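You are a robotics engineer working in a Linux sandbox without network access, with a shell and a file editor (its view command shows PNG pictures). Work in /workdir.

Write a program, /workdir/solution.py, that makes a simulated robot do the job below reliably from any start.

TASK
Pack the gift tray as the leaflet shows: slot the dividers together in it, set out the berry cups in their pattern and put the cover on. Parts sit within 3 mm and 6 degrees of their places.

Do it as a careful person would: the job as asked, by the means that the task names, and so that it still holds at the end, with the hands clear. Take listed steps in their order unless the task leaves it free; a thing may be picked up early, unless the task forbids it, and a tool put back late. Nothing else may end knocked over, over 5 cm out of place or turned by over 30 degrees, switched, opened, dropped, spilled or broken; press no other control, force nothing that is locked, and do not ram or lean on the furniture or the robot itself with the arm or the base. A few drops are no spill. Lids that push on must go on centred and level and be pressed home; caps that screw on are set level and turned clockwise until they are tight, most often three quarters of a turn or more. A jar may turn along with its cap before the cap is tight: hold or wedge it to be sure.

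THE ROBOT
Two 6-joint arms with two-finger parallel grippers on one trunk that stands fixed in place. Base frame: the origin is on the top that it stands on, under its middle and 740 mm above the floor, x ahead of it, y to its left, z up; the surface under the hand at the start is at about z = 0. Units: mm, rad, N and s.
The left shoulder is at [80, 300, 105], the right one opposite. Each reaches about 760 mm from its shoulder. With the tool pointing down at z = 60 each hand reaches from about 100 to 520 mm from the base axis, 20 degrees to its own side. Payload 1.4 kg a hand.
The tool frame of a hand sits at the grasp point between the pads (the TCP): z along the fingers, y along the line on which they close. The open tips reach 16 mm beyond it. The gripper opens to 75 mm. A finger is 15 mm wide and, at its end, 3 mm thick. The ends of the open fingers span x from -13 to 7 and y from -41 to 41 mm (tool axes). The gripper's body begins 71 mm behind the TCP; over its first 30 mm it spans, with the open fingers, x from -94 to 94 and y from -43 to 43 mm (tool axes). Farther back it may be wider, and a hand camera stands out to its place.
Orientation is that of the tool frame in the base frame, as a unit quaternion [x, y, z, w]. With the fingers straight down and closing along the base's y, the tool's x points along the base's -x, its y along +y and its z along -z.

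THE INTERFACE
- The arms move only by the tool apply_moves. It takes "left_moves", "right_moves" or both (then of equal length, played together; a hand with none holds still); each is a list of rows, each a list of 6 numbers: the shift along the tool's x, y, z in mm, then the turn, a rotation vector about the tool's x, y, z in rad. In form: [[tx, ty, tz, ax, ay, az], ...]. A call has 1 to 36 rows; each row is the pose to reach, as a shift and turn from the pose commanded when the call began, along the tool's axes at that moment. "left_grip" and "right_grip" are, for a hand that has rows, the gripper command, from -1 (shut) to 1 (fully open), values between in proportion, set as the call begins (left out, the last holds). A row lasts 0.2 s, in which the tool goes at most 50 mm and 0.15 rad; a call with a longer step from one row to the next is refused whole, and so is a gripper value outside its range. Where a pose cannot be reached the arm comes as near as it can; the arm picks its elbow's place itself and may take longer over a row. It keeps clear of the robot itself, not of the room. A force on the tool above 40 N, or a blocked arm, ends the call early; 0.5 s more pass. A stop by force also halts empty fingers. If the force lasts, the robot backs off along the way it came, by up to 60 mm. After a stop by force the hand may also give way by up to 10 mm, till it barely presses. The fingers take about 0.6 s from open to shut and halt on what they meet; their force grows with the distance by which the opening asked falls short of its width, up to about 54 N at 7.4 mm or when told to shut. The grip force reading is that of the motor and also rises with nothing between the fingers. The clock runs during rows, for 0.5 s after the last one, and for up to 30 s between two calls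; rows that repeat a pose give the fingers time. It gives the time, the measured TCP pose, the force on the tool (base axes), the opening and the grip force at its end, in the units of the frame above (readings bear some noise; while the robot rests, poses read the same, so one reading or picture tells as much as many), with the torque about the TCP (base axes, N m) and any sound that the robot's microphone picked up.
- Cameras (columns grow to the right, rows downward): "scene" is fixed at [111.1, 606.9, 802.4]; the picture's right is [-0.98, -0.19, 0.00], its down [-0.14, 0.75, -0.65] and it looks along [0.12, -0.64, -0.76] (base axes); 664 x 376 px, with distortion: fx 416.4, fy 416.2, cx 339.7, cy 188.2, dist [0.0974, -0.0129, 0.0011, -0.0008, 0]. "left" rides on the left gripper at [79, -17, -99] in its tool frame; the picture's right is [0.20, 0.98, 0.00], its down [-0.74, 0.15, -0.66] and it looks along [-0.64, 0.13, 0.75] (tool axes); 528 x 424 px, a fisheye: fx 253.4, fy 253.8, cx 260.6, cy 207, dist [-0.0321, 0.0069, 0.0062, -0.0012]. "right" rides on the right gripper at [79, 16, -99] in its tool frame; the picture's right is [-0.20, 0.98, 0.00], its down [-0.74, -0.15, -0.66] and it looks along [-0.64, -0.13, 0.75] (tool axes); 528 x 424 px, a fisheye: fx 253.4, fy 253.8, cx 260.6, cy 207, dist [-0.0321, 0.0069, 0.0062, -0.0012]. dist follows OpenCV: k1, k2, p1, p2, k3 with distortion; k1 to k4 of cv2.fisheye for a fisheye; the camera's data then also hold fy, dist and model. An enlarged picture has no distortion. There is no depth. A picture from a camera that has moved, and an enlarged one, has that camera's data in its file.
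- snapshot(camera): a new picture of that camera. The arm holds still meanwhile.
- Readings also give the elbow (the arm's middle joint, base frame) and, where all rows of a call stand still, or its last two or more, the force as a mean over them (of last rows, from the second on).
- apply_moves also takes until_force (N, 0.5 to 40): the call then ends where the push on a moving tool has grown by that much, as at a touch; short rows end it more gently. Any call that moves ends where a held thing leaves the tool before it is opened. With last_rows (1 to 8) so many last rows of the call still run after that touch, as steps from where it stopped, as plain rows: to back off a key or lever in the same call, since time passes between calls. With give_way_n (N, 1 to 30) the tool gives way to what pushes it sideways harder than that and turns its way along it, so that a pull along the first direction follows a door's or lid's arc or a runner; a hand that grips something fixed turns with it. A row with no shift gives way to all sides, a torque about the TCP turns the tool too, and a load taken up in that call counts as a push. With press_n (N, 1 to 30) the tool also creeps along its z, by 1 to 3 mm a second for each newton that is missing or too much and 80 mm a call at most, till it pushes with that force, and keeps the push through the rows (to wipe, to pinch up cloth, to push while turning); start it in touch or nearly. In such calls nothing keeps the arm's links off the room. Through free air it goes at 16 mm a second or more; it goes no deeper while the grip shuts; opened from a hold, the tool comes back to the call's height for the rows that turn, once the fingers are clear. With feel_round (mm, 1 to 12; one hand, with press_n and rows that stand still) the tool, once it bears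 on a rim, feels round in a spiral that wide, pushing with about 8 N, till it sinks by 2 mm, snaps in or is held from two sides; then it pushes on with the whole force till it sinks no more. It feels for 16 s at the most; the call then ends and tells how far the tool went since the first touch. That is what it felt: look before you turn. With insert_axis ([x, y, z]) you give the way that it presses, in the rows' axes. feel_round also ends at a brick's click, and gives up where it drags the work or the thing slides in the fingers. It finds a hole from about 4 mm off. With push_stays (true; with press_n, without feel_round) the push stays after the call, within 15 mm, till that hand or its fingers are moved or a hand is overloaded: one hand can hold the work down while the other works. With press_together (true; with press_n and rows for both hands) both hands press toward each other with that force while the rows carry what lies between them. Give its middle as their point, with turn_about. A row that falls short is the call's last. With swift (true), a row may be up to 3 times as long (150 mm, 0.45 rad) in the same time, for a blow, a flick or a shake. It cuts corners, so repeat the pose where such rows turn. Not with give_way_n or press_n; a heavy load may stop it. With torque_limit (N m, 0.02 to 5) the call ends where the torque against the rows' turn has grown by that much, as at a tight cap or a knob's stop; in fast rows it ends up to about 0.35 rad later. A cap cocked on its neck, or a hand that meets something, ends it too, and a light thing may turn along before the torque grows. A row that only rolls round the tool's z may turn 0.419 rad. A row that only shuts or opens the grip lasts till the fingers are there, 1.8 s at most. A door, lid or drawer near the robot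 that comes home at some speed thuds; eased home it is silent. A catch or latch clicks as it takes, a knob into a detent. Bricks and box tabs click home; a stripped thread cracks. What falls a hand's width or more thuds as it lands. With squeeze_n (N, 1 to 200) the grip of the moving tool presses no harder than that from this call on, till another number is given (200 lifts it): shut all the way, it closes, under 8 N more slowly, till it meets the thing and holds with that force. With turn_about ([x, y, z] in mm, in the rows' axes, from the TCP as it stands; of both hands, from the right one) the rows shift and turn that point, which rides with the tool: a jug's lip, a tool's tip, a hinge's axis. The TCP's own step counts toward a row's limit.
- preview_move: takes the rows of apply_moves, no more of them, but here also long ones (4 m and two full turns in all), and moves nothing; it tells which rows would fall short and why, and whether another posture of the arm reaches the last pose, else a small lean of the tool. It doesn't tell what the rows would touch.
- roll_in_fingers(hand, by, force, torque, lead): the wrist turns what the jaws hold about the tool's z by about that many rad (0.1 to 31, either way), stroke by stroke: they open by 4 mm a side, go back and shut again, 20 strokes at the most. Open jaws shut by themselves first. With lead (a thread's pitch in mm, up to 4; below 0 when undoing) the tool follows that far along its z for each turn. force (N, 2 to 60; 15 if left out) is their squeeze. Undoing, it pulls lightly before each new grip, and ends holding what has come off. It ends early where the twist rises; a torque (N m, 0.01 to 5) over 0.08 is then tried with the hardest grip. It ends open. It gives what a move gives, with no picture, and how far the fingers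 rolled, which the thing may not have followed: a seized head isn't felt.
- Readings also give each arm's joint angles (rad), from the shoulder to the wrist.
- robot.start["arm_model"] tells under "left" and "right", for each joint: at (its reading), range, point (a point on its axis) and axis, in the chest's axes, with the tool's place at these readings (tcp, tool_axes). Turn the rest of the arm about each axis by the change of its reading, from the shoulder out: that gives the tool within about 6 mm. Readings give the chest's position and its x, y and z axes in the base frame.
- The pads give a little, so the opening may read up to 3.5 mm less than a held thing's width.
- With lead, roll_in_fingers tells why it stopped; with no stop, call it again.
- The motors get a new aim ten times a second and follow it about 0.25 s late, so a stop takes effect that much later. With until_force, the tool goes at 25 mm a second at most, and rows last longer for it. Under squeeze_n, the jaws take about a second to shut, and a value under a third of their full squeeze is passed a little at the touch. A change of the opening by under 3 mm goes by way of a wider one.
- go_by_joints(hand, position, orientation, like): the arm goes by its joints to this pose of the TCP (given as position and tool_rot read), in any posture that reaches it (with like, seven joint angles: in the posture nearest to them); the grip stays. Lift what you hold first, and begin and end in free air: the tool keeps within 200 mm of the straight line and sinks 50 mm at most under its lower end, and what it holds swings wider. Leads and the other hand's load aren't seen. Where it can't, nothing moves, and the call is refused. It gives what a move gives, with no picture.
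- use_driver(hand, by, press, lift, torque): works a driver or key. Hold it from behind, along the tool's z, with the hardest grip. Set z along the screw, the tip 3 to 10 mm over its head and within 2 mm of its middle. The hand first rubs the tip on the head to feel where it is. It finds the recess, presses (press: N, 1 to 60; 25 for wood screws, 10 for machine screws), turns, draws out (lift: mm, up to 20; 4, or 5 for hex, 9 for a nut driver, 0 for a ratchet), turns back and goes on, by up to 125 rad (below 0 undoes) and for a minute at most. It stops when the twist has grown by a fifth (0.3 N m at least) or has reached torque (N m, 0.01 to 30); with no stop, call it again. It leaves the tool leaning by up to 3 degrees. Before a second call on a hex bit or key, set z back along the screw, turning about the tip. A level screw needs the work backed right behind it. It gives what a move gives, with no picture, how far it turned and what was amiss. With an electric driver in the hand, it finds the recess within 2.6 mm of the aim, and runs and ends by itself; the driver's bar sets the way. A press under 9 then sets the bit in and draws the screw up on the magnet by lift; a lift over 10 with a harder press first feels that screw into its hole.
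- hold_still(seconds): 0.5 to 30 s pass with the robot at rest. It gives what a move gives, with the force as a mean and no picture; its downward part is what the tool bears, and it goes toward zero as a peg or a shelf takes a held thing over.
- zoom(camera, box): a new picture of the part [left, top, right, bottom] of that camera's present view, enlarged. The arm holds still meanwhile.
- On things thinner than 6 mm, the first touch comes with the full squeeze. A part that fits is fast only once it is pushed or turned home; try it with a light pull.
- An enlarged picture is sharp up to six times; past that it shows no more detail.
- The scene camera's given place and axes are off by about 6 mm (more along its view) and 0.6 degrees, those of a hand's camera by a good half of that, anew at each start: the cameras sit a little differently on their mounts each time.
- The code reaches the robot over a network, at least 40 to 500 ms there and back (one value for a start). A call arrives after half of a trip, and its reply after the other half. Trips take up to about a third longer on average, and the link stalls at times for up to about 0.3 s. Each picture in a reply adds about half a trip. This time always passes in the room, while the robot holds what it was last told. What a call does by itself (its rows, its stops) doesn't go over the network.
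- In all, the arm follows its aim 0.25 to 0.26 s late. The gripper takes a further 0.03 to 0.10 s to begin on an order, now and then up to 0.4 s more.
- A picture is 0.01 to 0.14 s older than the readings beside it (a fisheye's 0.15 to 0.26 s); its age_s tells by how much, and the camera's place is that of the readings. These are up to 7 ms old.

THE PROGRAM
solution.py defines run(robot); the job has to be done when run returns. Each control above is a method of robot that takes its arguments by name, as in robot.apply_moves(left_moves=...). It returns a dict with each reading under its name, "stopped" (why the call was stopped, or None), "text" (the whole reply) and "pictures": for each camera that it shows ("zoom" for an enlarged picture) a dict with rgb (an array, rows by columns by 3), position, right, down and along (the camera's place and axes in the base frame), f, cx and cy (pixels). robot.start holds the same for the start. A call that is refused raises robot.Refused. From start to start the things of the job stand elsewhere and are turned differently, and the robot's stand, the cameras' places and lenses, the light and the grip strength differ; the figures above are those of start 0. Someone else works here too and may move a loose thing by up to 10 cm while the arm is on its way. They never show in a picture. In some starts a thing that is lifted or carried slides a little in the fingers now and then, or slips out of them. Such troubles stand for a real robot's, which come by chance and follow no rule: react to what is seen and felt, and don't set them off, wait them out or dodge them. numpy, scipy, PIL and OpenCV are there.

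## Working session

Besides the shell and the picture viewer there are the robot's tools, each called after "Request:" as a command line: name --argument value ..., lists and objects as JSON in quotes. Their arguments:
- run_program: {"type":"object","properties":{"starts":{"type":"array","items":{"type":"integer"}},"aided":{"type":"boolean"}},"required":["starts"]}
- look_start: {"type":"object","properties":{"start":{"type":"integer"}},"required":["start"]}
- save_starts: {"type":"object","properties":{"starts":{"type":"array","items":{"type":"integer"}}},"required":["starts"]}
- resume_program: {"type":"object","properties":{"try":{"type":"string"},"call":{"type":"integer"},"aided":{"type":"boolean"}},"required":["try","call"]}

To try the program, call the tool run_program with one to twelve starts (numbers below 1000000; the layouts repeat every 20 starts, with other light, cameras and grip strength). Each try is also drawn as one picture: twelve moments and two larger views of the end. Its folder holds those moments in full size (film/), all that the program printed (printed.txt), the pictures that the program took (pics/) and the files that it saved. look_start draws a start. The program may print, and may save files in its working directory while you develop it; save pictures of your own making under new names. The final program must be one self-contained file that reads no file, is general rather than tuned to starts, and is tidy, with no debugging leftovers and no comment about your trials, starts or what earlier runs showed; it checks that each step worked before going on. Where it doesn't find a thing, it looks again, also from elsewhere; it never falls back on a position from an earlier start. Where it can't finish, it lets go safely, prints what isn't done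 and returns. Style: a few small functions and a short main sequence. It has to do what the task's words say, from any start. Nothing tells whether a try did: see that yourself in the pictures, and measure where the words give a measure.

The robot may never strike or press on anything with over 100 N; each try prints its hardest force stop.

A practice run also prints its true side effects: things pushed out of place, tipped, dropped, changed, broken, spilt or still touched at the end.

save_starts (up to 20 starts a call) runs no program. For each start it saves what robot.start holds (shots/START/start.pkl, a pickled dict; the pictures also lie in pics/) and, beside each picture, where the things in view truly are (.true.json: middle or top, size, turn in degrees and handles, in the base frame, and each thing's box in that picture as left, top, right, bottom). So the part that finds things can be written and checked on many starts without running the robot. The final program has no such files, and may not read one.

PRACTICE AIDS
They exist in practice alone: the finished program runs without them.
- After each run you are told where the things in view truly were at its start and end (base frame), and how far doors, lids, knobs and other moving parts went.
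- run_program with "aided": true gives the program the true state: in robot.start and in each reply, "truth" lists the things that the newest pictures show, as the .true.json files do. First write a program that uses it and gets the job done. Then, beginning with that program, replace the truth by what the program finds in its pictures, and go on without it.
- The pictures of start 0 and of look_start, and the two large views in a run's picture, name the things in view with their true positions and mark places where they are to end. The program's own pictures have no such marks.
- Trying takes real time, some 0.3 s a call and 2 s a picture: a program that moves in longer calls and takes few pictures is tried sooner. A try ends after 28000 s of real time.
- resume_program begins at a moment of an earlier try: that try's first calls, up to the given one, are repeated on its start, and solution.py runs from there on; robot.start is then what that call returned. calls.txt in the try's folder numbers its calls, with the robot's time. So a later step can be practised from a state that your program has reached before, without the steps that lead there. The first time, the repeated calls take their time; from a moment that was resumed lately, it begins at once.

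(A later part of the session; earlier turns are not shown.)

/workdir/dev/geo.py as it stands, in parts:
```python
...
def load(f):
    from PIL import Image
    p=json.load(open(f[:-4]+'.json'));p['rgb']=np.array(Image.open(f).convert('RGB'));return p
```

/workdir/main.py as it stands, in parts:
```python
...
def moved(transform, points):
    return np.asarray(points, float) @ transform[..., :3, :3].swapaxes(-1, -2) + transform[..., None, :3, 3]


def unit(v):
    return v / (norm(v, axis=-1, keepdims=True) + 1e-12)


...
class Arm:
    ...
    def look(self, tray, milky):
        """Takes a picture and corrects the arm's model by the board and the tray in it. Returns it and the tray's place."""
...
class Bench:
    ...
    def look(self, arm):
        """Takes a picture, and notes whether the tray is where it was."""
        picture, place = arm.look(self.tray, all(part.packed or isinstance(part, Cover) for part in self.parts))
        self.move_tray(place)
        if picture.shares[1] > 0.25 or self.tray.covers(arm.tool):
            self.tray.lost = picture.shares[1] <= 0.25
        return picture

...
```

```bash
cd /workdir; sed -n 290,560p src/f_steps.py; cat dev/foot.py; cat dev/mk.py; cat dev/t29.py
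```

```text
    bench.travel(arm, arm.solve(above[None])[0][0])
    for height, within in ((32, 4), (17, 1.5)):
        check_around(bench, arm, part, wary)
        if bench.room(arm, arm.solve((part.place @ grasp)[None])[0], bench.obstacles(part, give)) < -1.5:
            raise Failed(f"something is in the way of the {part.name}")
        arm.settle(arm.backed(part.place @ grasp, height + give), within)
    if not arm.settle(arm.backed(part.place @ grasp, give), 1.2, part.LEVER):
        part.failed_grips.append(part.place @ grasp)
        arm.glide(arm.backed(arm.tool, 50))
        raise Failed(f"the hand does not get to the {part.name}")
    if give:
        arm.glide(arm.backed(arm.tool, -give))


def shove(bench, cup):
    """Pushes a cup that can't be gripped where it is."""
    arm = bench.nearest_arm(cup.place[:3, 3])
    start, end = best_shove(bench, arm, cup)
    bench.use(arm)
    arm.grip(1)
    approach(bench, arm, cup, inv(cup.place) @ start)
    arm.glide(end @ inv(start) @ arm.tool, 3)
    arm.glide(arm.backed(arm.tool, cup.HOVER))
    cup.lost, cup.failed_grips = True, []


def pick(bench, move, wary):
    """Grips a part and lifts it. If the other hand holds it, that one lets go."""
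    arm, part = move.arm, move.part
    if np.isinf(move.cost):
        part.lost = not arm.partner.load
        raise Failed(f"no hand can reach the {part.name}")
    part.place = part.place @ move.turn
    bench.use(arm)
    arm.grip(move.grip.wide)
    approach(bench, arm, part, move.grasp, move.grip.give, wary)
    arm.grip(0, move.grip.squeeze)
    if not move.grip.least < arm.width < move.grip.most:
        part.failed_grips.append(arm.tool)
        part.lost = not arm.partner.load
        arm.grip(move.grip.wide)
        arm.glide(arm.backed(arm.tool, 50))
        raise Failed(f"the fingers have missed the {part.name}")
    if arm.partner.load:
        let_go(arm.partner)
    arm.load, arm.hold, part.in_hand, part.failed_grips = part, move.grip, move.in_hand, []
    part.in_hand[[0, 2], 3] = (inv(arm.tool) @ part.place)[[0, 2], 3]
    bench.use(arm)
    lift(bench, arm, part.HOVER)


def carry(bench, arm, goals):
    """Carries the held part to above the handiest goal, and returns that."""
    part = arm.load
    costs = goal_costs(bench, arm, part, goals, arm.hold, inv(part.in_hand))
    if np.isinf(costs).all():
        raise Failed(f"the {part.name} can't be set down as it is held")
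    goal = goals.poses[costs.argmin()]
    bench.use(arm)
    bench.travel(arm, arm.solve(raised(bench.tray.place @ goal @ inv(part.in_hand), part.HOVER)[None])[0][0])
    check_grip(arm)
    return goal


def hand_over(bench, move):
    """Has the other hand take over. Returns the move that this hand has to finish."""
    move.arm.settle(bench.tray.place @ carry(bench, move.arm, move.goals) @ inv(move.part.in_hand), 3)
    watch(bench, move.arm)
    onward = Move(bench, move.part, move.onward, arms=[move.arm.partner])
    pick(bench, onward, False)
    return onward


def align(bench, arm, goal, within):
    """Brings the held part to a pose in the tray's frame, by eye. Tells whether it is near."""
    part = arm.load
    for _ in range(4):
        arm.settle(bench.tray.place @ goal @ inv(part.in_hand), 0.75 * within, part.LEVER)
        watch(bench, arm)
        miss = arm.off_by(bench.tray.place @ goal @ inv(part.in_hand), part.LEVER)
        if miss < within or bench.tray.lost:
            break
    return miss < 3 * within and not bench.tray.lost


def thread(bench, arm, goal):
    """Lowers a divider's ends past the rim. Tells whether they are in. If an end catches, it starts anew, a little away from that end."""
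    part = arm.load
    for _ in range(4):
        arm.glide(bench.tray.place @ raised(goal, 26) @ inv(part.in_hand), 2.5)
        arm.glide(bench.tray.place @ raised(goal, 19) @ inv(part.in_hand), 2, sway(bench, arm))
        watch(bench, arm)
        if part.place[2, 3] < goal[2, 3] + 22.5 and abs(part.place[2, 0]) < 0.025:
            return True
        goal = goal @ pose((-0.6 * np.sign(part.place[2, 0]), 0, 0))
        if not align(bench, arm, raised(goal, part.STAGES[-1][0]), part.STAGES[-1][1]):
            break
    return False


def lower(bench, arm, goal):
    """Lowers the held part to a pose in the tray's frame. Tells whether it has got there."""
    part = arm.load
    if not all(align(bench, arm, raised(goal, height), within) for height, within in part.STAGES):
        return False
    if sway(bench, arm).any() and not thread(bench, arm, goal):
        return False
    seat = bench.tray.place @ goal @ inv(part.in_hand)
    for depth in (1, 5, 14):
        if not arm.glide(raised(seat, -depth), 2.5, sway(bench, arm)) or arm.tool[2, 3] < seat[2, 3] + 1 + depth / 2:
            break
    if depth > 1:
        arm.glide(arm.tool)
    check_grip(arm)
    return part.miss(bench.tray.place @ goal) < 2.5


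def let_go(arm):
    part = arm.load
    arm.grip(arm.hold.loose)
    arm.load = part.in_hand = None
    arm.glide(arm.backed(arm.tool, part.HOVER))


def put(bench, arm, goals):
    """Sets the held part down at the handiest goal, lets go and looks where it has come to rest."""
    part = arm.load
    for _ in range(4):
        goal = carry(bench, arm, goals)
        if lower(bench, arm, goal):
            break
        lift(bench, arm, max(goal[2, 3] + part.HOVER - part.place[2, 3], 5))
        search(bench)
    else:
        raise Failed(f"the {part.name} does not go home")
    let_go(arm)
    part.place = bench.tray.place @ goal
    if 5 < lean(goal) < 45:
        part.place = cup_poses(*part.place[:2, 3])[0]
    part.lost = not part.measure(bench.look(arm))


def free_hands(bench):
    """Sets down whatever a hand still holds, at a resting place or else right below."""
    for arm in bench.arms:
        try:
            if arm.load:
                put(bench, arm, aside(bench, arm.load))
        except Failed:
            if arm.load:
                arm.load.lost = True
                arm.glide(raised(arm.tool, FLOOR_Z - arm.load.balls(arm.load.place)[:, 2].min()), 5)
                let_go(arm)


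def handiest(bench, name, goal, begun):
    """The part of this name that is at the goal already, or else the one begun with, or the loose one that is easiest to bring there."""
    parts = [part for part in bench.parts if part.name == name]
    there = [part for part in parts if norm((bench.tray.place @ goal - part.place)[:3, 3]) < 20]
    loose = (part for part in parts if not part.packed)
    return there[0] if there else begun or min(loose, key=lambda part: Move(bench, part, Goals(goal @ part.TURNS)).cost)


def fit_in(bench, name, goal):
    """Brings a part of this name to a place in the tray."""
    part, wary = None, True
    for attempt in range(14):
        search(bench)
        part = handiest(bench, name, goal, part)
        part.packed = part.miss(bench.tray.place @ goal) < 1
        if part.packed:
            return
        move = next_move(bench, part, Goals(goal @ part.TURNS))
        try:
            if attempt % 3 == 2 and isinstance(part, Cup) and (part.failed_grips or np.isinf(move.cost)):
                shove(bench, part)
                continue
            pick(bench, move, wary)
            if move.onward:
                move = hand_over(bench, move)
            put(bench, move.arm, move.goals)
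        except Failed:
            wary = False
            free_hands(bench)
    raise Failed(f"the {name} is not in its place")


def inspect(bench, jobs):
    """Looks at the tray from two sides. Tells whether each of these parts is at its place."""
    names, spot = [name for name, _ in jobs], bench.tray.place[:3, 3]
    pictures = look_over(bench, [(bench.nearest_arm(spot), spot)] * 2, 0.1)
    for part in bench.parts:
        if part.packed and part.name in names:
            part.lost = not any([part.measure(picture) for picture in pictures])
            part.packed = not part.lost and min(part.miss(bench.tray.place @ goal) for name, goal in jobs if name == part.name) < 1.2
    return sum(part.packed for part in bench.parts if part.name in names) == len(jobs)


def pack(bench, jobs):
    """Does one step of the leaflet, till all of it is seen to be right."""
    for _ in range(3):
        for name, goal in jobs:
            fit_in(bench, name, goal)
        if inspect(bench, jobs):
            return
    raise Failed(f"a {jobs[-1][0]} does not stay in its place")


# ---------------------------------------------------------------- the job

def places(name, cells, yaw=0):
    """Goals in the tray's frame, from positions counted in cells."""
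    return [(name, pose((x * PITCH, y * PITCH, FLOOR_Z)) @ about("z", yaw)) for x, y in cells]


LEAFLET_STEPS = {
    "gold dividers": places("gold divider", [(0.5, 0), (-0.5, 0)], 90),
    "white dividers": places("white divider", [(0, 0.5), (0, -0.5)]),
    "berry cups": (places("dark cup", [(0, 0)]) + places("white cup", [(0, 1), (1, 0), (-1, 0), (0, -1)])
                   + places("pink cup", [(1, 1), (-1, 1), (1, -1), (-1, -1)])),
    "cover": places("cover", [(0, 0)])}


def find_board(robot):
    """The board's pose in the base frame. If the first pictures don't show it, the hands turn to look from elsewhere."""
    pictures, arms = list(robot.start["pictures"].values()), [Arm(robot, side, np.eye(4)) for side in SIDES]
    for turn in (0.3, 0.6, -0.3, None):
        board = find_tray([Picture(data) for data in pictures])
        if board is not None:
            return board
        if turn is not None:
            for arm, other, sign in zip(arms, arms[::-1], (1, -1)):
                arm.partner = other
                arm.follow([np.array([sign * turn, *FOLDED])])
            pictures = [robot.snapshot(camera=camera)["pictures"][camera] for camera in ("scene", *SIDES)]
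    raise Failed("the tray was not found")


def set_up(robot):
    """Finds the board, corrects the arms and finds the parts."""
    strips = [Strip("gold divider", GOLD, at) for at in HOLDERS[:2]] + [Strip("white divider", WHITE, at) for at in HOLDERS[2:]]
    cups = [Cup("dark cup", DARK)] + [Cup(name, colour) for name, colour in [("white cup", WHITE), ("pink cup", PINK)] * 4]
    bench = Bench(robot, inv(find_board(robot)), [*strips, Cover(), *cups])
    find_lost(bench, survey(bench, 0.0))
    return bench


def run(robot):
    bench, to_do = None, dict(LEAFLET_STEPS)
    try:
        bench = set_up(robot)
        for step, jobs in LEAFLET_STEPS.items():
            pack(bench, jobs)
            del to_do[step]
    except (Failed, robot.Refused) as trouble:
        print(f"Not done: {', '.join(to_do)} ({trouble}).")
    if bench:
        free_hands(bench)
        for arm in bench.arms:
            bench.use(arm)


# ================= development logging
import pickle as _pickle, time as _time, traceback as _tb
np.set_printoptions(linewidth=200, precision=2, suppress=True)
LOG = []; _lines = open('log.txt', 'w'); _state = dict(n=0, t=0, t0=_time.time())
def say(*a):
    print('[%3d %5.0f %4.0f]' % (_state['n'], _state['t'], _time.time() - _state['t0']), *a, file=_lines, flush=True)
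def v6(T): return vector6(T) * [1, 1, 1, 57.296, 57.296, 57.296]
class Spy:
    def __init__(s, r): s._r = r; s.start = r.start; s.Refused = r.Refused; s.truth = None
    def __getattr__(s, name):
        def call(**kw):
            _state['n'] += 1
            t0 = _time.time(); r = getattr(s._r, name)(**kw); _state['in ' + name] = _state.get('in ' + name, 0) + _time.time() - t0
            _state['t'] = r.get('time_s', _state['t'])
            if r.get('truth'): s.truth = r['truth']
            LOG.append(dict(kind='call', n=_state['n'], name=name, kw=kw, r={k: v for k, v in r.items() if k not in ('pictures', 'text')}))
            odd = [l for l in r['text'].split('\n') if 'reach' in l or 'sound' in l or 'heard' in l]
            if r['stopped'] or odd: say('!!', name, r['stopped'], odd)
            return r
        return call
_look = Arm.look
def _logged_look(s, *a, **k):
    before = s.tool; pre = dict(errors=s.errors.copy(), cov=s.cov.astype(np.float32))
    p, place = _look(s, *a, **k); p.n = _state['n']; _state['width'] = s.width
    LOG.append(dict(kind='look', n=p.n, side=s.side, camera=p.camera, tool=s.tool, lens=s.lens, width=s.width, joints=s.joints, slack=s.slack, share=max(p.shares),
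                    stand=s.stand, cast=s.cast.copy(), truth=s.robot.truth, tray=place, **pre))
    say('  look', s.side[0], 'shares %.2f %.2f' % tuple(p.shares), 'jump', gap(s.tool, before) * [1, 1, 1, 57.3, 57.3, 57.3], 'at', s.tool[:3, 3].round(), 'tray', v6(place)[[0, 1, 5]], _true(a[0])[:28] if p.shares[1] else '')
    return p, place
Arm.look = _logged_look
def _wrap(owner, name, after=None, before=None):
    f = getattr(owner, name) if owner else globals()[name]
    def g(*a, **k):
        if before: before(*a, **k)
        try: r = f(*a, **k)
        except Failed as e:
            if not hasattr(e, 'said'): e.said = 1; say('FAILED', e)
            raise
        if after: after(r, *a, **k)
        return r
    setattr(owner, name, g) if owner else globals().__setitem__(name, g)
def _fp(r, picture, shape, guess, frame, cov, reaches):
    _state['share'] = r[1][-1]; _state['shares'] = r[1]
_wrap(None, 'fit_pose', _fp)
_wrap(None, 'measure_cup', lambda r, *a: _state.update(score=r[0]))
def _true(part):
    t = _state['spy'].truth
    if not t: return ''
    m = moved(part.place, [(0, 0, {Tray: 28.5, Strip: 14, Cup: 25, Cover: 44}[type(part)])])[0] + _state.get('o', 0)
    t = [x for x in t if {Tray: 'gift tray', Strip: 'strip', Cup: 'cup', Cover: 'cover'}[type(part)] in x['name'] and 'board' not in x['name']]
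    if not t: return ''
    x = min(t, key=lambda x: norm(x['centre'] - m)); return 'est-true %s tilt %s yaw %s' % (m - x['centre'], x['tilt'], x['yaw'])
def _rec(kind, s, picture, ok):
    LOG.append(dict(kind=kind, n=getattr(picture, 'n', 0), name=s.name, place=s.place, in_hand=s.in_hand, ok=ok))
def _m(r, s, picture, *a):
    _rec('measure', s, picture, r)
    if not isinstance(s, Tray) or not r or norm(s.place[:3, 3] - _state.get('tr', 0)) > 0.7: _state.update(tr=s.place[:3, 3]) if isinstance(s, Tray) else 0; say('  measure', s.name, r, 'share %.2f' % _state['share'], ('score %.2f' % _state['score']) if isinstance(s, Cup) else '', v6(s.place), _true(s))
_wrap(Part, 'measure', _m)
def _h(r, s, picture, tool, slip):
    s.place = tool @ s.in_hand; _rec('hand', s, picture, r)
    say('  inhand', 'share', np.round(_state['shares'], 2), 'w %.1f' % _state['width'], v6(DOWN @ s.in_hand), 'place', v6(s.place), _true(s))
_wrap(Part, 'measure_in_hand', _h)
_wrap(None, 'pick', before=lambda b, m, w: say('PICK', m.part.name, v6(m.part.place).round(), len(m.goals.poses), 'goals cost %.0f' % m.cost, m.arm.side, '' if m.grip is m.part.GRIP else 'OTHERGRIP', '' if np.allclose(m.grasp @ m.in_hand, np.eye(4), atol=1e-3) else 'ROLLED', 'tilt %.0f' % (180 - lean(m.part.place @ m.turn @ m.grasp))))
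_wrap(None, 'put', before=lambda b, a, g: say('PUT', a.load.name, len(g.poses), a.side, 'tilt %.0f' % (180 - lean(a.tool))))
_wrap(None, 'fit_in', after=lambda r, b, n, g: say('DONE', n, g[:2, 3], '%.2f' % min(p.miss(b.tray.place @ g) for p in b.parts if p.name == n)))
_wrap(None, 'inspect', after=lambda r, b, j: say('INSPECT', r))
_wrap(None, 'lower', after=lambda r, b, a, g: r or say('NOT HOME %.1f' % a.load.miss(b.tray.place @ g)))
_wrap(None, 'find_lost', after=lambda r, b, p: say('found', [(q.name[:6], q.place[:2, 3].round().astype(int).tolist(), round(lean(q.place))) if not q.lost else q.name + ' LOST' for q in b.parts[4:]] if any(q.lost for q in b.parts) or _state['n'] < 50 else 'all'))
_run = globals().get('run')
def run(robot):
    try:
        _state['spy'] = Spy(robot)
        for t in robot.start.get('truth', []):
            if 'strip' in t['name'] and t['centre'][0] > 300 and 'o' not in _state: _state['o'] = np.array([290. if t['centre'][0] in (430, 475) else 240., t['centre'][1], 0])
        globals().get('trial', _run)(_state['spy'])
    except Exception:
        say(_tb.format_exc()); print(_tb.format_exc()[-600:])
    say('END cpu %.0f' % _time.process_time(), {k: round(v) for k, v in _state.items() if k.startswith('in ')})
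    _pickle.dump(dict(log=LOG, start={k: v for k, v in robot.start.items() if k != 'pictures'}), open('log.pkl', 'wb'))
def _sf(r, s, pictures, known):
    LOG.append(dict(kind='find', ns=[p.n for p in pictures], n=_state['n'], name=s.name, place=s.place, lost=s.lost, before=_state['before'], others=_state['others']))
    say('FIND', s.name, 'lost' if s.lost else 'ok', 'lean %.0f' % lean(s.place), v6(s.place).round(1), _true(s))
_wrap(Strip, 'find', _sf, lambda s, p, k: _state.update(before=s.place, others=FURNITURE[2:-3] + _state['bench'].others(s)))
_wrap(None, 'find_lost', before=lambda b, p: _state.update(bench=b))
_wrap(None, 'thread', after=lambda r, b, a, g: say('THREAD', r, 'looks', sum(e['kind'] == 'look' and e['n'] > _state['th'] for e in LOG)), before=lambda *a: _state.update(th=_state['n']))
_wrap(None, 'shove', before=lambda b, c: say('SHOVE', v6(c.place).round()))
_wrap(None, 'hand_over', before=lambda *a: say('HANDOVER'))
import glob,sys
src=''.join(open(f).read() for f in sorted(glob.glob('/workdir/src/*.py')))
open('/workdir/main.py','w').write(src)
if len(sys.argv)>1:
    foot='' if sys.argv[1]=='final' else open('/workdir/dev/foot.py').read()+''.join(open('/workdir/dev/'+a).read() for a in sys.argv[1:] if a!='dev')
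    open('/workdir/solution.py','w').write(src+foot)
# per cup placement: errors at contact and after release, in tool axes
from view import *
for run in sys.argv[1:]:
    L=pickle.load(open('/workdir/runs/'+run+'/log.pkl','rb'))['log'];last=None;look=None
    for i,e in enumerate(L):
        if e['kind']=='look': look=e
        if e['kind']=='hand' and 'cup' in e['name']: last=(e,look)
        elif e['kind']=='measure' and last and e['name']==last[0]['name']:
            h,lk=last;last=None
            if e['n']-h['n']>4 or abs(e['place'][:2,3]).max()>80: continue
            goal=moved(look['tray'],[np.round(moved(inv(look['tray']),[e['place'][:3,3]])[0]/57)*57])[0][:2]
            R=np.array([unit(lk['tool'][:2,0]),unit(lk['tool'][:2,1])])
            o=np.array([290 if 'start8' not in run else 240,0,0.]);tl=''
            if lk['truth']:
                t=min((t for t in lk['truth'] if 'cup' in t['name']),key=lambda t:abs(t['centre'][2]-42)+norm(np.array(t['centre'][:2])-lk['truth'][-1]['centre'][:2])*0) ;tl=max(t['tilt'] for t in lk['truth'] if 'cup' in t['name'] and t['tilt']<60)
            print(run[4:],h['n'],e['name'][:2],'tilt %2.0f'%(180-lean(lk['tool'])),'depth %.0f'%(-h['in_hand'][2,3]),'contact-goal',(R@(h['place'][:2,3]-goal)).round(1),'z %.1f'%h['place'][2,3],'after-contact',(R@(e['place']-h['place'])[:2,3]).round(1),'final %.1f'%norm(e['place'][:2,3]-goal),'y in hand %.1f'%h['in_hand'][1,3],'true tilt',tl)
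```

```bash
cd /workdir/dev; ls ../runs | tail -25; python t29.py $(ls ../runs | grep ^025) | head -120
```

```text
022_start27
022_start31
022_start33
022_start34
023_start40
023_start42
023_start44
023_start48
023_start51
023_start52
023_start54
023_start55
023_start56
023_start58
024_start1
025_start48
025_start52
025_start54
025_start58
025_start63
025_start68
025_start70
025_start73
025_start77
025_start78
start48 138 da tilt 10 depth -41 contact-goal [0.6 0.7] z 20.9 after-contact [ 0.1 -1.6] final 1.1 y in hand 0.2 true tilt 1
start48 158 wh tilt 10 depth -41 contact-goal [-0.7 -0.6] z 21.8 after-contact [ 1.3 -0.6] final 1.3 y in hand -0.0 true tilt 0
start48 181 wh tilt 20 depth -43 contact-goal [-0.2 -0.2] z 22.1 after-contact [ 2.3 -1.3] final 2.6 y in hand 0.6 true tilt 2
start48 200 wh tilt 10 depth -44 contact-goal [ 0.3 -0.2] z 21.6 after-contact [0.4 0.2] final 0.7 y in hand -0.3 true tilt 0
start48 228 wh tilt 20 depth -40 contact-goal [-0.1  0.1] z 21.3 after-contact [ 1.8 -0.3] final 1.8 y in hand 0.1 true tilt 1
start52 274 da tilt  9 depth -42 contact-goal [ 0.9 -0.1] z 20.5 after-contact [-0.2  0.4] final 0.7 y in hand 0.1 true tilt 1
start52 296 wh tilt  2 depth -42 contact-goal [-0.3  0.1] z 21.3 after-contact [-0.4 -0.5] final 0.8 y in hand 0.7 true tilt 2
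start52 329 wh tilt 10 depth -40 contact-goal [0.3 0.3] z 20.4 after-contact [-0.2  1.6] final 1.9 y in hand -0.9 true tilt 2
start52 350 wh tilt  1 depth -45 contact-goal [ 0.6 -0.6] z 21.1 after-contact [-0.5 -0.7] final 1.3 y in hand 0.3 true tilt 1
start52 436 pi tilt 10 depth -47 contact-goal [ 0.8 -0.7] z 19.9 after-contact [-0.   1.2] final 0.9 y in hand -1.0 true tilt 0
start52 481 pi tilt 10 depth -46 contact-goal [ 0.2 -0.4] z 21.4 after-contact [ 1.1 -0.3] final 1.5 y in hand 0.9 true tilt 2
start52 503 pi tilt 10 depth -42 contact-goal [ 0.7 -1.2] z 20.2 after-contact [-0.6  2. ] final 0.8 y in hand -1.4 true tilt 2
start52 522 pi tilt 10 depth -42 contact-goal [-0.1 -0.5] z 21.8 after-contact [ 0.4 -0.1] final 0.6 y in hand 0.2 true tilt 1
start52 546 wh tilt  2 depth -48 contact-goal [-0.1  0.1] z 21.9 after-contact [-0.5 -0.1] final 0.6 y in hand -1.3 true tilt 2
start54 151 da tilt 10 depth -41 contact-goal [-0.  -0.7] z 21.7 after-contact [1.5 1.5] final 1.7 y in hand -1.3 true tilt 2
start54 170 wh tilt 11 depth -50 contact-goal [-0.1 -0.3] z 21.5 after-contact [-1.9  1.1] final 2.1 y in hand -2.3 true tilt 3
start54 189 wh tilt 10 depth -45 contact-goal [ 0.3 -0. ] z 23.0 after-contact [-1.6  0. ] final 1.3 y in hand -0.8 true tilt 2
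start54 207 wh tilt 10 depth -41 contact-goal [ 0.  -0.8] z 21.1 after-contact [0.5 0.5] final 0.6 y in hand -0.6 true tilt 0
start54 226 wh tilt  2 depth -41 contact-goal [-0.3 -0.6] z 23.5 after-contact [-0.1  2.8] final 2.1 y in hand -1.4 true tilt 2
start54 245 wh tilt 10 depth -47 contact-goal [-0.8  1.1] z 22.1 after-contact [ 1.  -1.6] final 0.5 y in hand -0.4 true tilt 1
start54 273 wh tilt 20 depth -39 contact-goal [-0.3 -0.9] z 23.0 after-contact [1.3 1.5] final 1.2 y in hand 0.0 true tilt 0
start54 293 pi tilt 10 depth -42 contact-goal [ 0.5 -0.6] z 21.0 after-contact [0.8 1.7] final 1.6 y in hand -0.3 true tilt 3
start54 335 pi tilt 20 depth -38 contact-goal [-0.2  0. ] z 22.2 after-contact [-0.1  1.9] final 1.9 y in hand 0.2 true tilt 0
start54 358 pi tilt 20 depth -41 contact-goal [-0.  -1.1] z 21.5 after-contact [1.1 0.6] final 1.2 y in hand -0.4 true tilt 1
start54 402 pi tilt  9 depth -43 contact-goal [-0.2  0.3] z 21.4 after-contact [1.2 0.4] final 1.3 y in hand 0.0 true tilt 1
start58 160 da tilt 20 depth -43 contact-goal [-0.5 -0.4] z 21.2 after-contact [ 1.2 -0.2] final 0.9 y in hand 0.4 true tilt 1
start58 180 wh tilt 10 depth -40 contact-goal [0.7 0.2] z 21.3 after-contact [-0.1  0.8] final 1.2 y in hand -0.3 true tilt 0
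start58 198 wh tilt 10 depth -43 contact-goal [ 0.5 -0.3] z 20.9 after-contact [0.8 0.4] final 1.3 y in hand -0.3 true tilt 0
start58 220 wh tilt 20 depth -42 contact-goal [-0.1  0.3] z 22.7 after-contact [ 3.6 -0.3] final 3.5 y in hand 0.4 true tilt 1
start58 239 wh tilt 10 depth -46 contact-goal [0.4 0.6] z 22.6 after-contact [ 0.3 -1.3] final 1.0 y in hand -0.5 true tilt 1
start58 262 wh tilt 20 depth -42 contact-goal [-0.5 -0.4] z 22.3 after-contact [3.3 0.8] final 2.7 y in hand -0.8 true tilt 2
start58 283 wh tilt  3 depth -46 contact-goal [ 0.3 -0.7] z 20.8 after-contact [-0.4  1.9] final 1.2 y in hand -2.0 true tilt 3
start58 306 pi tilt  9 depth -44 contact-goal [-0.4  0.1] z 22.6 after-contact [1.7 1.2] final 1.8 y in hand -0.7 true tilt 1
start58 435 pi tilt  1 depth -42 contact-goal [0.4 1. ] z 21.4 after-contact [-1.1 -2. ] final 1.2 y in hand -0.3 true tilt 1
start58 469 pi tilt 21 depth -42 contact-goal [-0.8  0.9] z 22.8 after-contact [ 2.2 -1. ] final 1.4 y in hand 0.5 true tilt 1
start58 511 pi tilt  2 depth -42 contact-goal [0.1 0.5] z 21.7 after-contact [-0.2 -0.1] final 0.4 y in hand -0.2 true tilt 2
start58 535 wh tilt  2 depth -46 contact-goal [-0.6  0.4] z 22.8 after-contact [ 0.5 -0.4] final 0.1 y in hand -0.9 true tilt 2
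start63 157 da tilt  2 depth -41 contact-goal [-1.   0.2] z 21.5 after-contact [ 0.7 -0.9] final 0.8 y in hand 0.6 true tilt 1
start63 182 wh tilt  0 depth -41 contact-goal [-0.1 -1. ] z 21.8 after-contact [-0.1  0.8] final 0.3 y in hand -0.1 true tilt 0
start63 205 wh tilt 10 depth -42 contact-goal [-0.2 -0.3] z 21.3 after-contact [1.4 0.3] final 1.2 y in hand -0.9 true tilt 0
start63 228 wh tilt  9 depth -42 contact-goal [-0.1 -0.5] z 21.0 after-contact [0.9 1.4] final 1.2 y in hand -0.6 true tilt 1
start63 255 wh tilt  9 depth -42 contact-goal [-0.  -0.7] z 21.3 after-contact [0.5 1. ] final 0.6 y in hand -0.4 true tilt 2
start63 277 pi tilt  0 depth -42 contact-goal [ 0.3 -0.8] z 20.5 after-contact [0.1 0.1] final 0.8 y in hand -0.5 true tilt 0
start63 296 pi tilt  3 depth -41 contact-goal [-0.8  0.4] z 22.3 after-contact [-0.1 -1.9] final 1.8 y in hand 1.0 true tilt 3
start63 316 pi tilt 10 depth -41 contact-goal [ 0.6 -1. ] z 21.7 after-contact [-1.   2.3] final 1.4 y in hand 0.0 true tilt 1
start63 380 pi tilt  1 depth -44 contact-goal [0.5 0.6] z 20.8 after-contact [-0.4 -2.4] final 1.8 y in hand -0.2 true tilt 1
start68 147 da tilt 10 depth -41 contact-goal [ 0.5 -0.5] z 22.4 after-contact [0.3 1.3] final 1.1 y in hand -0.3 true tilt 0
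start68 167 wh tilt 10 depth -43 contact-goal [0.  0.9] z 22.7 after-contact [ 2.2 -0.9] final 2.2 y in hand 0.4 true tilt 2
start68 186 wh tilt  1 depth -45 contact-goal [ 0.3 -0.4] z 21.0 after-contact [-0.7  0. ] final 0.5 y in hand 0.3 true tilt 0
start68 212 wh tilt 20 depth -41 contact-goal [1.  0.5] z 21.0 after-contact [-0.3 -0.9] final 0.8 y in hand 0.1 true tilt 1
start68 323 wh tilt  9 depth -42 contact-goal [0.1 0.2] z 22.2 after-contact [0.8 0.7] final 1.3 y in hand 0.1 true tilt 1
start68 401 pi tilt 10 depth -44 contact-goal [ 0.6 -0.6] z 21.3 after-contact [0.7 0.9] final 1.4 y in hand -0.0 true tilt 2
start68 426 pi tilt 20 depth -42 contact-goal [-0.8 -0.3] z 21.4 after-contact [-8.9  4.5] final 10.6 y in hand -0.2 true tilt 1
start68 449 pi tilt  0 depth -46 contact-goal [0.1 0.1] z 22.9 after-contact [ 0.9 -0.4] final 1.0 y in hand 0.1 true tilt 0
start68 493 pi tilt  9 depth -44 contact-goal [ 0.2 -0.1] z 21.1 after-contact [ 1.2 -0.1] final 1.5 y in hand 0.4 true tilt 1
start68 524 pi tilt 10 depth -41 contact-goal [-0.5  0. ] z 21.8 after-contact [1. 0.] final 0.5 y in hand -0.1 true tilt 0
start68 550 da tilt 10 depth -46 contact-goal [ 0.8 -0.9] z 20.9 after-contact [-1.7  2.6] final 2.0 y in hand -2.6 true tilt 4
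start68 572 wh tilt 20 depth -44 contact-goal [0.3 0.7] z 21.7 after-contact [-0.4 -0.1] final 0.6 y in hand 0.0 true tilt 0
start70 178 da tilt  2 depth -42 contact-goal [ 0.1 -0.6] z 22.9 after-contact [-0.1  0.3] final 0.3 y in hand 0.4 true tilt 2
start70 201 wh tilt  1 depth -41 contact-goal [ 0.5 -0.1] z 20.1 after-contact [-0.3  0.6] final 0.5 y in hand -0.0 true tilt 1
start70 222 wh tilt  0 depth -42 contact-goal [0.  0.4] z 22.2 after-contact [ 0.3 -1.5] final 1.2 y in hand 0.3 true tilt 0
start70 244 wh tilt  0 depth -42 contact-goal [0.7 0.2] z 21.6 after-contact [-0.5  1.5] final 1.7 y in hand -0.6 true tilt 0
start70 264 wh tilt  2 depth -41 contact-goal [0.3 1.3] z 21.0 after-contact [-0.2 -1.9] final 0.6 y in hand 1.2 true tilt 1
start70 294 pi tilt 10 depth -43 contact-goal [0.7 0.4] z 21.9 after-contact [-0.7 -1.7] final 1.3 y in hand 1.4 true tilt 3
start70 321 pi tilt  1 depth -42 contact-goal [-0.1  0.9] z 21.1 after-contact [ 1.  -1.2] final 0.9 y in hand 0.5 true tilt 0
start70 428 pi tilt  1 depth -42 contact-goal [-0.1  0.1] z 22.8 after-contact [-0.6 -1.4] final 1.4 y in hand -0.0 true tilt 1
start70 457 pi tilt  1 depth -43 contact-goal [0.3 0.6] z 22.0 after-contact [-0.3 -1.2] final 0.6 y in hand 0.2 true tilt 1
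start73 161 da tilt 11 depth -41 contact-goal [0.5 1.1] z 21.5 after-contact [0.2 1.5] final 2.6 y in hand -1.9 true tilt 4
start73 192 da tilt 20 depth -44 contact-goal [-0.2 -0.6] z 21.5 after-contact [-1.  -0.3] final 1.5 y in hand 0.0 true tilt 1
start73 217 wh tilt 20 depth -39 contact-goal [-0.8 -0.3] z 23.9 after-contact [0.3 0.4] final 0.5 y in hand -0.1 true tilt 0
start73 245 wh tilt 20 depth -38 contact-goal [ 0.5 -0. ] z 21.1 after-contact [ 1.1 -0.8] final 1.7 y in hand 1.6 true tilt 4
start73 293 wh tilt 20 depth -43 contact-goal [-0.3 -0.8] z 23.0 after-contact [-1.  -0.6] final 1.9 y in hand 0.0 true tilt 0
start73 339 pi tilt  2 depth -42 contact-goal [0.4 0.5] z 21.0 after-contact [-0.   1.7] final 2.3 y in hand -0.5 true tilt 1
start73 362 pi tilt 10 depth -44 contact-goal [-0.3  0.1] z 22.1 after-contact [-0.7  0.8] final 1.4 y in hand -1.0 true tilt 2
start73 383 pi tilt 10 depth -43 contact-goal [-0.8 -0.7] z 21.0 after-contact [1.  1.6] final 1.0 y in hand -0.1 true tilt 1
start73 407 pi tilt 10 depth -42 contact-goal [-0.8 -0.2] z 22.4 after-contact [ 2.5 -3.5] final 4.1 y in hand 1.1 true tilt 2
start73 428 pi tilt 20 depth -44 contact-goal [-0.1 -1.3] z 21.4 after-contact [1.1 0.7] final 1.1 y in hand 0.5 true tilt 2
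start73 480 pi tilt  1 depth -43 contact-goal [-0.5 -0.6] z 20.3 after-contact [0.9 0.9] final 0.5 y in hand -0.2 true tilt 1
start73 527 da tilt 20 depth -44 contact-goal [ 0.6 -0. ] z 20.9 after-contact [-0.9 -0.9] final 0.9 y in hand 0.0 true tilt 1
start73 550 wh tilt  9 depth -43 contact-goal [-0.2 -0.9] z 21.5 after-contact [1.6 0.9] final 1.5 y in hand -0.6 true tilt 2
start77 173 da tilt  9 depth -41 contact-goal [-0.6 -0.1] z 21.8 after-contact [ 0.4 -0.4] final 0.5 y in hand 0.0 true tilt 1
start77 196 wh tilt  1 depth -44 contact-goal [-0.3  0.4] z 20.9 after-contact [-0.4 -0.5] final 0.7 y in hand -0.3 true tilt 1
start77 224 wh tilt 19 depth -39 contact-goal [-0.  -2.6] z 22.1 after-contact [-1.6 -1.4] final 4.3 y in hand -0.5 true tilt 1
start77 248 wh tilt 10 depth -45 contact-goal [ 0.9 -0.3] z 22.5 after-contact [-1.1  0.9] final 0.7 y in hand -2.2 true tilt 1
start77 270 wh tilt 20 depth -39 contact-goal [ 0.8 -0.9] z 22.3 after-contact [-0.6  0.4] final 0.6 y in hand -0.6 true tilt 2
start77 318 wh tilt  9 depth -43 contact-goal [ 0.9 -0.2] z 20.7 after-contact [-0.4  0.2] final 0.5 y in hand 0.4 true tilt 1
start77 341 pi tilt 10 depth -42 contact-goal [ 0.3 -1.4] z 22.7 after-contact [-0.4  0.5] final 0.9 y in hand 0.2 true tilt 1
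start77 363 pi tilt  1 depth -42 contact-goal [-0.5  0.5] z 22.3 after-contact [ 1.6 -0.3] final 1.2 y in hand 0.0 true tilt 1
start77 386 pi tilt 20 depth -40 contact-goal [ 0.3 -2.1] z 20.9 after-contact [0.9 2.7] final 1.4 y in hand 0.8 true tilt 4
start77 411 pi tilt 10 depth -41 contact-goal [0.6 0.1] z 23.3 after-contact [1.3 0.6] final 2.0 y in hand 0.4 true tilt 0
start78 144 da tilt 20 depth -43 contact-goal [-0.1  0.4] z 21.7 after-contact [ 0.7 -1.5] final 1.3 y in hand 0.4 true tilt 0
start78 164 wh tilt 10 depth -41 contact-goal [-0.5  0.7] z 23.3 after-contact [ 1.  -1.7] final 1.2 y in hand 0.1 true tilt 0
start78 209 wh tilt 10 depth -42 contact-goal [0.2 0.4] z 21.6 after-contact [1.4 1.7] final 2.7 y in hand -0.5 true tilt 1
start78 228 wh tilt 10 depth -45 contact-goal [-0.7  0.2] z 21.3 after-contact [-0.1  0.7] final 1.2 y in hand 0.0 true tilt 0
start78 254 wh tilt 19 depth -39 contact-goal [ 0.3 -1.1] z 20.9 after-contact [1.5 1. ] final 1.7 y in hand 0.1 true tilt 1
start78 277 wh tilt 20 depth -42 contact-goal [ 0.7 -1.3] z 22.0 after-contact [2.6 1.1] final 3.3 y in hand -0.3 true tilt 1
start78 296 wh tilt  2 depth -46 contact-goal [ 0.9 -0.6] z 20.9 after-contact [0.4 1.6] final 1.6 y in hand -1.2 true tilt 2
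start78 315 pi tilt  9 depth -44 contact-goal [-0.7 -0.2] z 21.2 after-contact [-0.1  0.3] final 0.8 y in hand -0.9 true tilt 1
start78 431 pi tilt  1 depth -42 contact-goal [0.3 0.3] z 21.2 after-contact [-1.   0.9] final 1.4 y in hand -0.5 true tilt 1
start78 472 pi tilt  9 depth -41 contact-goal [ 0.7 -0.4] z 20.0 after-contact [0.1 1.4] final 1.3 y in hand -0.9 true tilt 2
start78 503 pi tilt 10 depth -43 contact-goal [ 0.1 -0.5] z 20.4 after-contact [ 0.8 -0.3] final 1.2 y in hand -0.1 true tilt 1
```

```bash
cd /workdir/dev; cat view.py; cat lg.sh; cat tr.py; python - <<'E'
import pickle
L=pickle.load(open('/workdir/runs/025_start68/log.pkl','rb'))
lk=[e for e in L['log'] if e['kind']=='look']
for t in lk[-1]['truth']: print(t)
E
ls ../runs/025_start68; tail -30 ../runs/025_start68/calls.txt | cut -c1-200
```

```text
import sys,pickle,glob,json,os
sys.path.insert(0,'/workdir')
from main import *
from PIL import Image
np.set_printoptions(linewidth=200,precision=2,suppress=True)
PAL={TEAL:(0,150,150),PURPLE:(130,0,220),WOOD:(200,160,60),WHITE:(255,255,255),PINK:(255,150,200),DARK:(120,50,0),LEAF:(0,220,0),RED:(255,0,0),RIBBON:(255,0,130),BLACK:(0,0,0),OTHER:(100,100,255)}
def lab(p):
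    o=np.zeros(p.labels.shape+(3,),np.uint8)
    for k,c in PAL.items(): o[p.labels==k]=c
    o[p.hidden>0]=o[p.hidden>0]//3+40;return o
def tile(ims,cols,out='/workdir/m.png'):
    w=max(i.shape[1] for i in ims);h=max(i.shape[0] for i in ims)
    W=Image.new('RGB',(w*cols,h*((len(ims)+cols-1)//cols)))
    for k,i in enumerate(ims): W.paste(Image.fromarray(np.clip(i,0,255).astype(np.uint8)),((k%cols)*w,(k//cols)*h))
    W.save(out)
def over(im,p,shape,seen,z=1,off=(0,0),reach=2):
    P,n,i,o=shape.outline(p,seen)
    if not len(P): return im
    uv=p.pixels(moved(seen,P));d=p.edges(uv,n,i,o,reach,shape.by_light)
    for u,e in zip(uv,d): cv2.circle(im,tuple(np.round((u-off+.5)*z-.5).astype(int)),0 if z<2 else 1,(255,0,0) if np.isnan(e) else (0,255,0) if abs(e)<1.2 else (255,255,0),-1)
    return im
def big(p,z=1): return np.ascontiguousarray(cv2.resize(np.clip(p.rgb,0,255).astype(np.uint8),None,fx=z,fy=z,interpolation=cv2.INTER_CUBIC))
def rawpic(f):
    p=json.load(open(f[:-4]+'.json'));p['rgb']=np.array(Image.open(f).convert('RGB'));return p
def looks(run,ns=None):
    run=run if '/' in run else '/workdir/runs/'+run
    out=[]
    L=pickle.load(open(run+'/log.pkl','rb'))['log'];F=sorted((f for f in glob.glob(run+'/pics/*.png') if '/000_' not in f),key=lambda f:int(os.path.basename(f).split('_')[0]))
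    N=[e['n'] for e in L if e['kind']=='call' and e['name'] in ('snapshot','zoom')];F=dict(zip(N,F[len(F)-len(N):]))
    for e in L:
        if e['kind']=='look' and (ns is None or e['n'] in ns):
            p=Picture(rawpic(F[e['n']]),e['cast'].copy());hide_gripper(p,e['lens'],e['width'])
            p.camera=e['camera'];p.e=e;p.n=e['n'];p.share=e['share'];out.append(p)
    return out
def mosaic(P,z=0,xr=(500,-400),yr=(900,-800),res=2):
    x,y=np.meshgrid(np.arange(xr[0],xr[1],-res),np.arange(yr[0],yr[1],-res),indexing='ij');X=np.stack([x,y,x*0+z],-1);S=0;W=1e-12
    for p in P:
        uv=p.pixels(moved(inv(p.camera),X.reshape(-1,3))).reshape(*x.shape,2).astype(np.float32)
        w=(p.labels_at(uv)>0)*(200/norm(X-p.camera[:3,3],axis=-1))**10
        S=S+cv2.remap(p.rgb,uv,None,cv2.INTER_LINEAR)*w[...,None];W=W+w[...,None]
    o=np.ascontiguousarray(np.clip(S/W*1.3,0,255).astype(np.uint8))
    for v in range(-800,901,100):
        c=int((yr[0]-v)/res);cv2.line(o,(c,0),(c,8),(255,0,0));cv2.putText(o,str(v),(c-14,20),0,.35,(255,0,0))
        c=int((xr[0]-v)/res);cv2.line(o,(0,c),(8,c),(255,0,0));cv2.putText(o,str(v),(10,c+4),0,.35,(255,0,0))
    return o
def truth(s):
    T={}
    for f in glob.glob(f'/workdir/shots/{s%20}/pics/*.true.json'):
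        for t in json.load(open(f))['things']: T[tuple(t['centre'])]=t
    o=np.array(max(c for c in T if 'strip' in T[c]['name']))*(1,1,0)-(185,0,0)
    return o,[dict(t,at=np.array(c)-o) for c,t in T.items()]
def crop(p,X,half=45,n=200,shapes=(),labels=False,gain=1.3):
    c=moved(inv(p.camera),[X])[0];uv=p.pixels(c);r=half/norm(c)*p.focal[0];z=n/(2*r)
    M=np.array([[1/z,0,uv[0]-r],[0,1/z,uv[1]-r]]);w=lambda i,f:cv2.warpAffine(i,M,(n,n),flags=f|cv2.WARP_INVERSE_MAP)
    im=w(np.clip(p.rgb*gain,0,255).astype(np.uint8),cv2.INTER_CUBIC)
    for sh,T in shapes: over(im,p,sh,inv(p.camera)@T,z,uv-r+.5-.5/z)
    return [im,w(lab(p),cv2.INTER_NEAREST)] if labels else [im]
#!/bin/bash
# usage: lg.sh run [grep pattern] [from] [to]
cut -c1-5,17-215 /workdir/runs/$1/log.txt | sed 's/  */ /g; s/\[ /[/g; s/ \]/]/g; s/-0\. /0 /g; s/\. / /g; s/\.\]/]/g; s/est-true/e-t/; s/shares/sh/; s/share/sh/' | grep -E "${2:-.}" | awk -F'[][ ]' -v a=${3:-0} -v b=${4:-99999} '{n=$2+0} n>=a && n<=b'
# changes in truth over a run:  python tr.py run [name filter]
import sys,pickle,numpy as np
D=pickle.load(open('/workdir/runs/'+sys.argv[1]+'/log.pkl','rb'));flt=sys.argv[2] if len(sys.argv)>2 else ''
seen={}
for e in D['log']:
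    if e['kind']=='call':
        for t in e['r'].get('truth') or []:
            k=(t['name'],tuple(t['centre']),t['yaw'],t['tilt'])
            if flt in t['name']: seen.setdefault(k,[]).append(e['n'])
for k,v in seen.items(): print(k,v[0],'..',v[-1])
{'name': 'divider strip', 'centre': [269.0, 131.0, 31.0], 'size': [168.0, 2.0, 28.0], 'yaw': 90.0, 'tilt': 0, 'foot_top_z': [17.0, 45.0]}
{'name': 'divider strip', 'centre': [212.0, 130.0, 31.0], 'size': [168.0, 2.0, 28.0], 'yaw': -90.0, 'tilt': 0, 'foot_top_z': [17.0, 45.0]}
{'name': 'divider strip', 'centre': [240.0, 159.0, 31.0], 'size': [168.0, 2.0, 28.0], 'yaw': 0.0, 'tilt': 0, 'foot_top_z': [17.0, 45.0]}
{'name': 'divider strip', 'centre': [240.0, 102.0, 31.0], 'size': [168.0, 2.0, 28.0], 'yaw': -180.0, 'tilt': 0, 'foot_top_z': [17.0, 45.0]}
{'name': 'berry cup', 'centre': [297.0, 74.0, 42.0], 'size': [41.0, 41.0, 50.0], 'yaw': -155.0, 'tilt': 0, 'foot_top_z': [17.0, 67.0]}
{'name': 'berry cup', 'centre': [297.0, 131.0, 42.0], 'size': [41.0, 41.0, 50.0], 'yaw': 29.0, 'tilt': 0, 'foot_top_z': [17.0, 67.0]}
{'name': 'berry cup', 'centre': [297.0, 188.0, 42.0], 'size': [41.0, 41.0, 50.0], 'yaw': -121.0, 'tilt': 0, 'foot_top_z': [17.0, 67.0]}
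{'name': 'berry cup', 'centre': [184.0, 132.0, 42.0], 'size': [41.0, 41.0, 50.0], 'yaw': 63.0, 'tilt': 0, 'foot_top_z': [17.0, 67.0]}
{'name': 'berry cup', 'centre': [243.0, 131.0, 42.0], 'size': [41.0, 41.0, 50.0], 'yaw': -68.0, 'tilt': 0, 'foot_top_z': [17.0, 67.0]}
{'name': 'berry cup', 'centre': [241.0, 75.0, 42.0], 'size': [41.0, 41.0, 50.0], 'yaw': 118.0, 'tilt': 0, 'foot_top_z': [17.0, 67.0]}
{'name': 'berry cup', 'centre': [183.0, 74.0, 42.0], 'size': [41.0, 41.0, 50.0], 'yaw': -160.0, 'tilt': 0, 'foot_top_z': [17.0, 67.0]}
{'name': 'berry cup', 'centre': [241.0, 187.0, 42.0], 'size': [41.0, 41.0, 50.0], 'yaw': -130.0, 'tilt': 0, 'foot_top_z': [17.0, 67.0]}
{'name': 'berry cup', 'centre': [183.0, 188.0, 42.0], 'size': [41.0, 41.0, 50.0], 'yaw': 141.0, 'tilt': 0, 'foot_top_z': [17.0, 67.0]}
{'name': 'gift cover', 'centre': [241.0, 131.0, 61.0], 'size': [184.0, 184.0, 88.0], 'yaw': 90.0, 'tilt': 0, 'foot_top_z': [17.0, 105.0]}
{'name': 'gift tray', 'centre': [240.0, 130.0, 29.0], 'size': [194.0, 194.0, 33.0], 'yaw': -90.0, 'tilt': 0, 'foot_top_z': [12.0, 45.0]}
{'name': 'gift tray parts board', 'centre': [290.0, 130.0, 12.0], 'size': [740.0, 330.0, 24.0], 'yaw': -90.0, 'tilt': 0, 'foot_top_z': [0.0, 24.0]}
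calls.txt
film
film.png
log.pkl
log.txt
pics
printed.txt
solution.py
581 996.0 s snapshot
582 997.7 s apply_moves
583 1001.6 s apply_moves
584 1001.7 s snapshot
585 1003.2 s apply_moves
586 1003.3 s snapshot
587 1004.8 s apply_moves
588 1006.2 s apply_moves
589 1007.8 s apply_moves
590 1010.0 s apply_moves
591 1010.1 s snapshot
592 1015.6 s apply_moves
593 1016.9 s apply_moves
594 1017.0 s snapshot
595 1018.7 s apply_moves
596 1019.9 s apply_moves
597 1021.1 s apply_moves
598 1021.2 s snapshot
599 1023.0 s apply_moves
600 1024.2 s apply_moves
601 1024.3 s snapshot
602 1026.2 s apply_moves
603 1027.3 s apply_moves
604 1029.5 s apply_moves
605 1029.6 s snapshot
606 1034.0 s apply_moves
607 1034.1 s snapshot
608 1038.5 s apply_moves
609 1038.6 s snapshot
610 1043.2 s apply_moves
```

```bash
cd /workdir/dev; cat > t63.py <<'E'
# measured cup places in the tray against truth
from view import *
R=[]
for run in sys.argv[1:]:
    L=pickle.load(open('/workdir/runs/'+run+'/log.pkl','rb'))['log'];look={}
    for e in L:
        if e['kind']=='look': look[e['n']]=e
    prev=None
    for i,e in enumerate(L):
        if e['kind']=='hand': prev=e
        if e['kind']=='measure' and 'cup' in e['name'] and e['ok'] and abs(e['place'][:2,3]).max()<80 and e['n'] in look:
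            lk=look[e['n']];T=lk['truth']
            S=np.array([t['centre'] for t in T if 'strip' in t['name'] and t['centre'][2]==31]);tr=[t for t in T if t['name']=='gift tray']
            if len(S)<4 or not tr: continue
            c=np.mean([*S[:,:2],tr[0]['centre'][:2]],0)
            est=e['place'][:2,3]-lk['tray'][:2,3]
            t=min((t for t in T if 'cup' in t['name']),key=lambda t:norm(t['centre'][:2]-c-est))
            d=est-(t['centre'][:2]-c);sight=moved(e['place'],[(0,0,35)])[0]-lk['camera'][:3,3];s=unit(sight[:2])
            kind='after' if prev and e['n']-prev['n']<5 and prev['name']==e['name'] else 'other'
            R.append((kind,e['name'][:2],*d,d@s,d@(-s[1],s[0]),norm(sight),norm(unit(sight)[:2]),run,e['n']))
for kind in ('after','other'):
    for nm in ('da','wh','pi'):
        A=np.array([r[2:8] for r in R if r[0]==kind and r[1]==nm])
        print(kind,nm,len(A),'mean',A.mean(0),'sd',A.std(0)[:4],'max',norm(A[:,:2],axis=1).max().round(1))
for r in R:
    if norm(r[2:4])>1.7: print(r[0],r[1],np.array(r[2:8]),r[8:])
E
python t63.py $(ls ../runs | grep -E '^025|^023')
```

```text
after da 21 mean [ -0.3   -0.21  -0.61  -0.11 175.56   0.49] sd [0.58 0.72 0.58 0.53] max 1.8
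after wh 93 mean [ -0.53  -0.01  -0.77  -0.18 173.8    0.54] sd [0.71 0.64 0.56 0.52] max 2.4
after pi 69 mean [ -0.1   -0.04  -0.33  -0.21 175.07   0.52] sd [0.82 1.6  1.5  0.91] max 12.9
other da 46 mean [ -0.16  -0.12  -0.44   0.   215.57   0.4 ] sd [0.59 0.56 0.57 0.43] max 1.6
other wh 228 mean [ -0.1   -0.09  -0.44  -0.13 213.07   0.44] sd [0.57 0.62 0.49 0.52] max 2.0
other pi 201 mean [ -0.07  -0.05  -0.26  -0.06 223.43   0.46] sd [0.55 0.47 0.47 0.49] max 1.7
after wh [ -1.2    1.42  -1.8    0.46 174.02   0.56] ('023_start40', 278)
after da [ -1.77  -0.24  -1.37  -1.15 175.89   0.55] ('023_start44', 151)
other wh [ -1.85  -0.19  -1.19   1.43 162.49   0.6 ] ('023_start44', 177)
other wh [ -1.83  -0.09  -1.69   0.72 160.9    0.61] ('023_start44', 214)
after wh [ -1.83   0.34  -1.65  -0.88 172.15   0.65] ('023_start48', 189)
after wh [ -1.59  -0.67  -1.68   0.41 165.84   0.65] ('023_start48', 288)
after pi [  1.2   -1.27  -0.15  -1.74 176.18   0.43] ('023_start51', 478)
after pi [ -1.71   0.34  -1.59  -0.72 171.96   0.57] ('023_start55', 367)
after pi [ -1.78  -0.67  -1.18  -1.5  167.27   0.67] ('023_start55', 389)
after wh [ -1.67   0.44  -1.59  -0.67 164.27   0.65] ('023_start58', 241)
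after wh [ -1.73   0.5   -1.64  -0.75 172.7    0.65] ('025_start48', 185)
after wh [ -1.28  -1.54  -1.97  -0.37 166.46   0.67] ('025_start54', 277)
after pi [  4.73  12.    11.55   5.74 177.58   0.71] ('025_start68', 430)
other wh [ -1.03  -1.41  -1.67  -0.51 174.86   0.65] ('025_start68', 558)
other wh [ -1.12  -1.61  -1.87  -0.58 153.28   0.76] ('025_start68', 560)
other wh [  1.52  -0.84  -1.66   0.48 238.12   0.5 ] ('025_start70', 463)
after wh [ -2.11   0.2   -1.8   -1.13 163.71   0.67] ('025_start78', 258)
after wh [ -1.86  -1.46  -2.37  -0.07 167.26   0.65] ('025_start78', 281)
```

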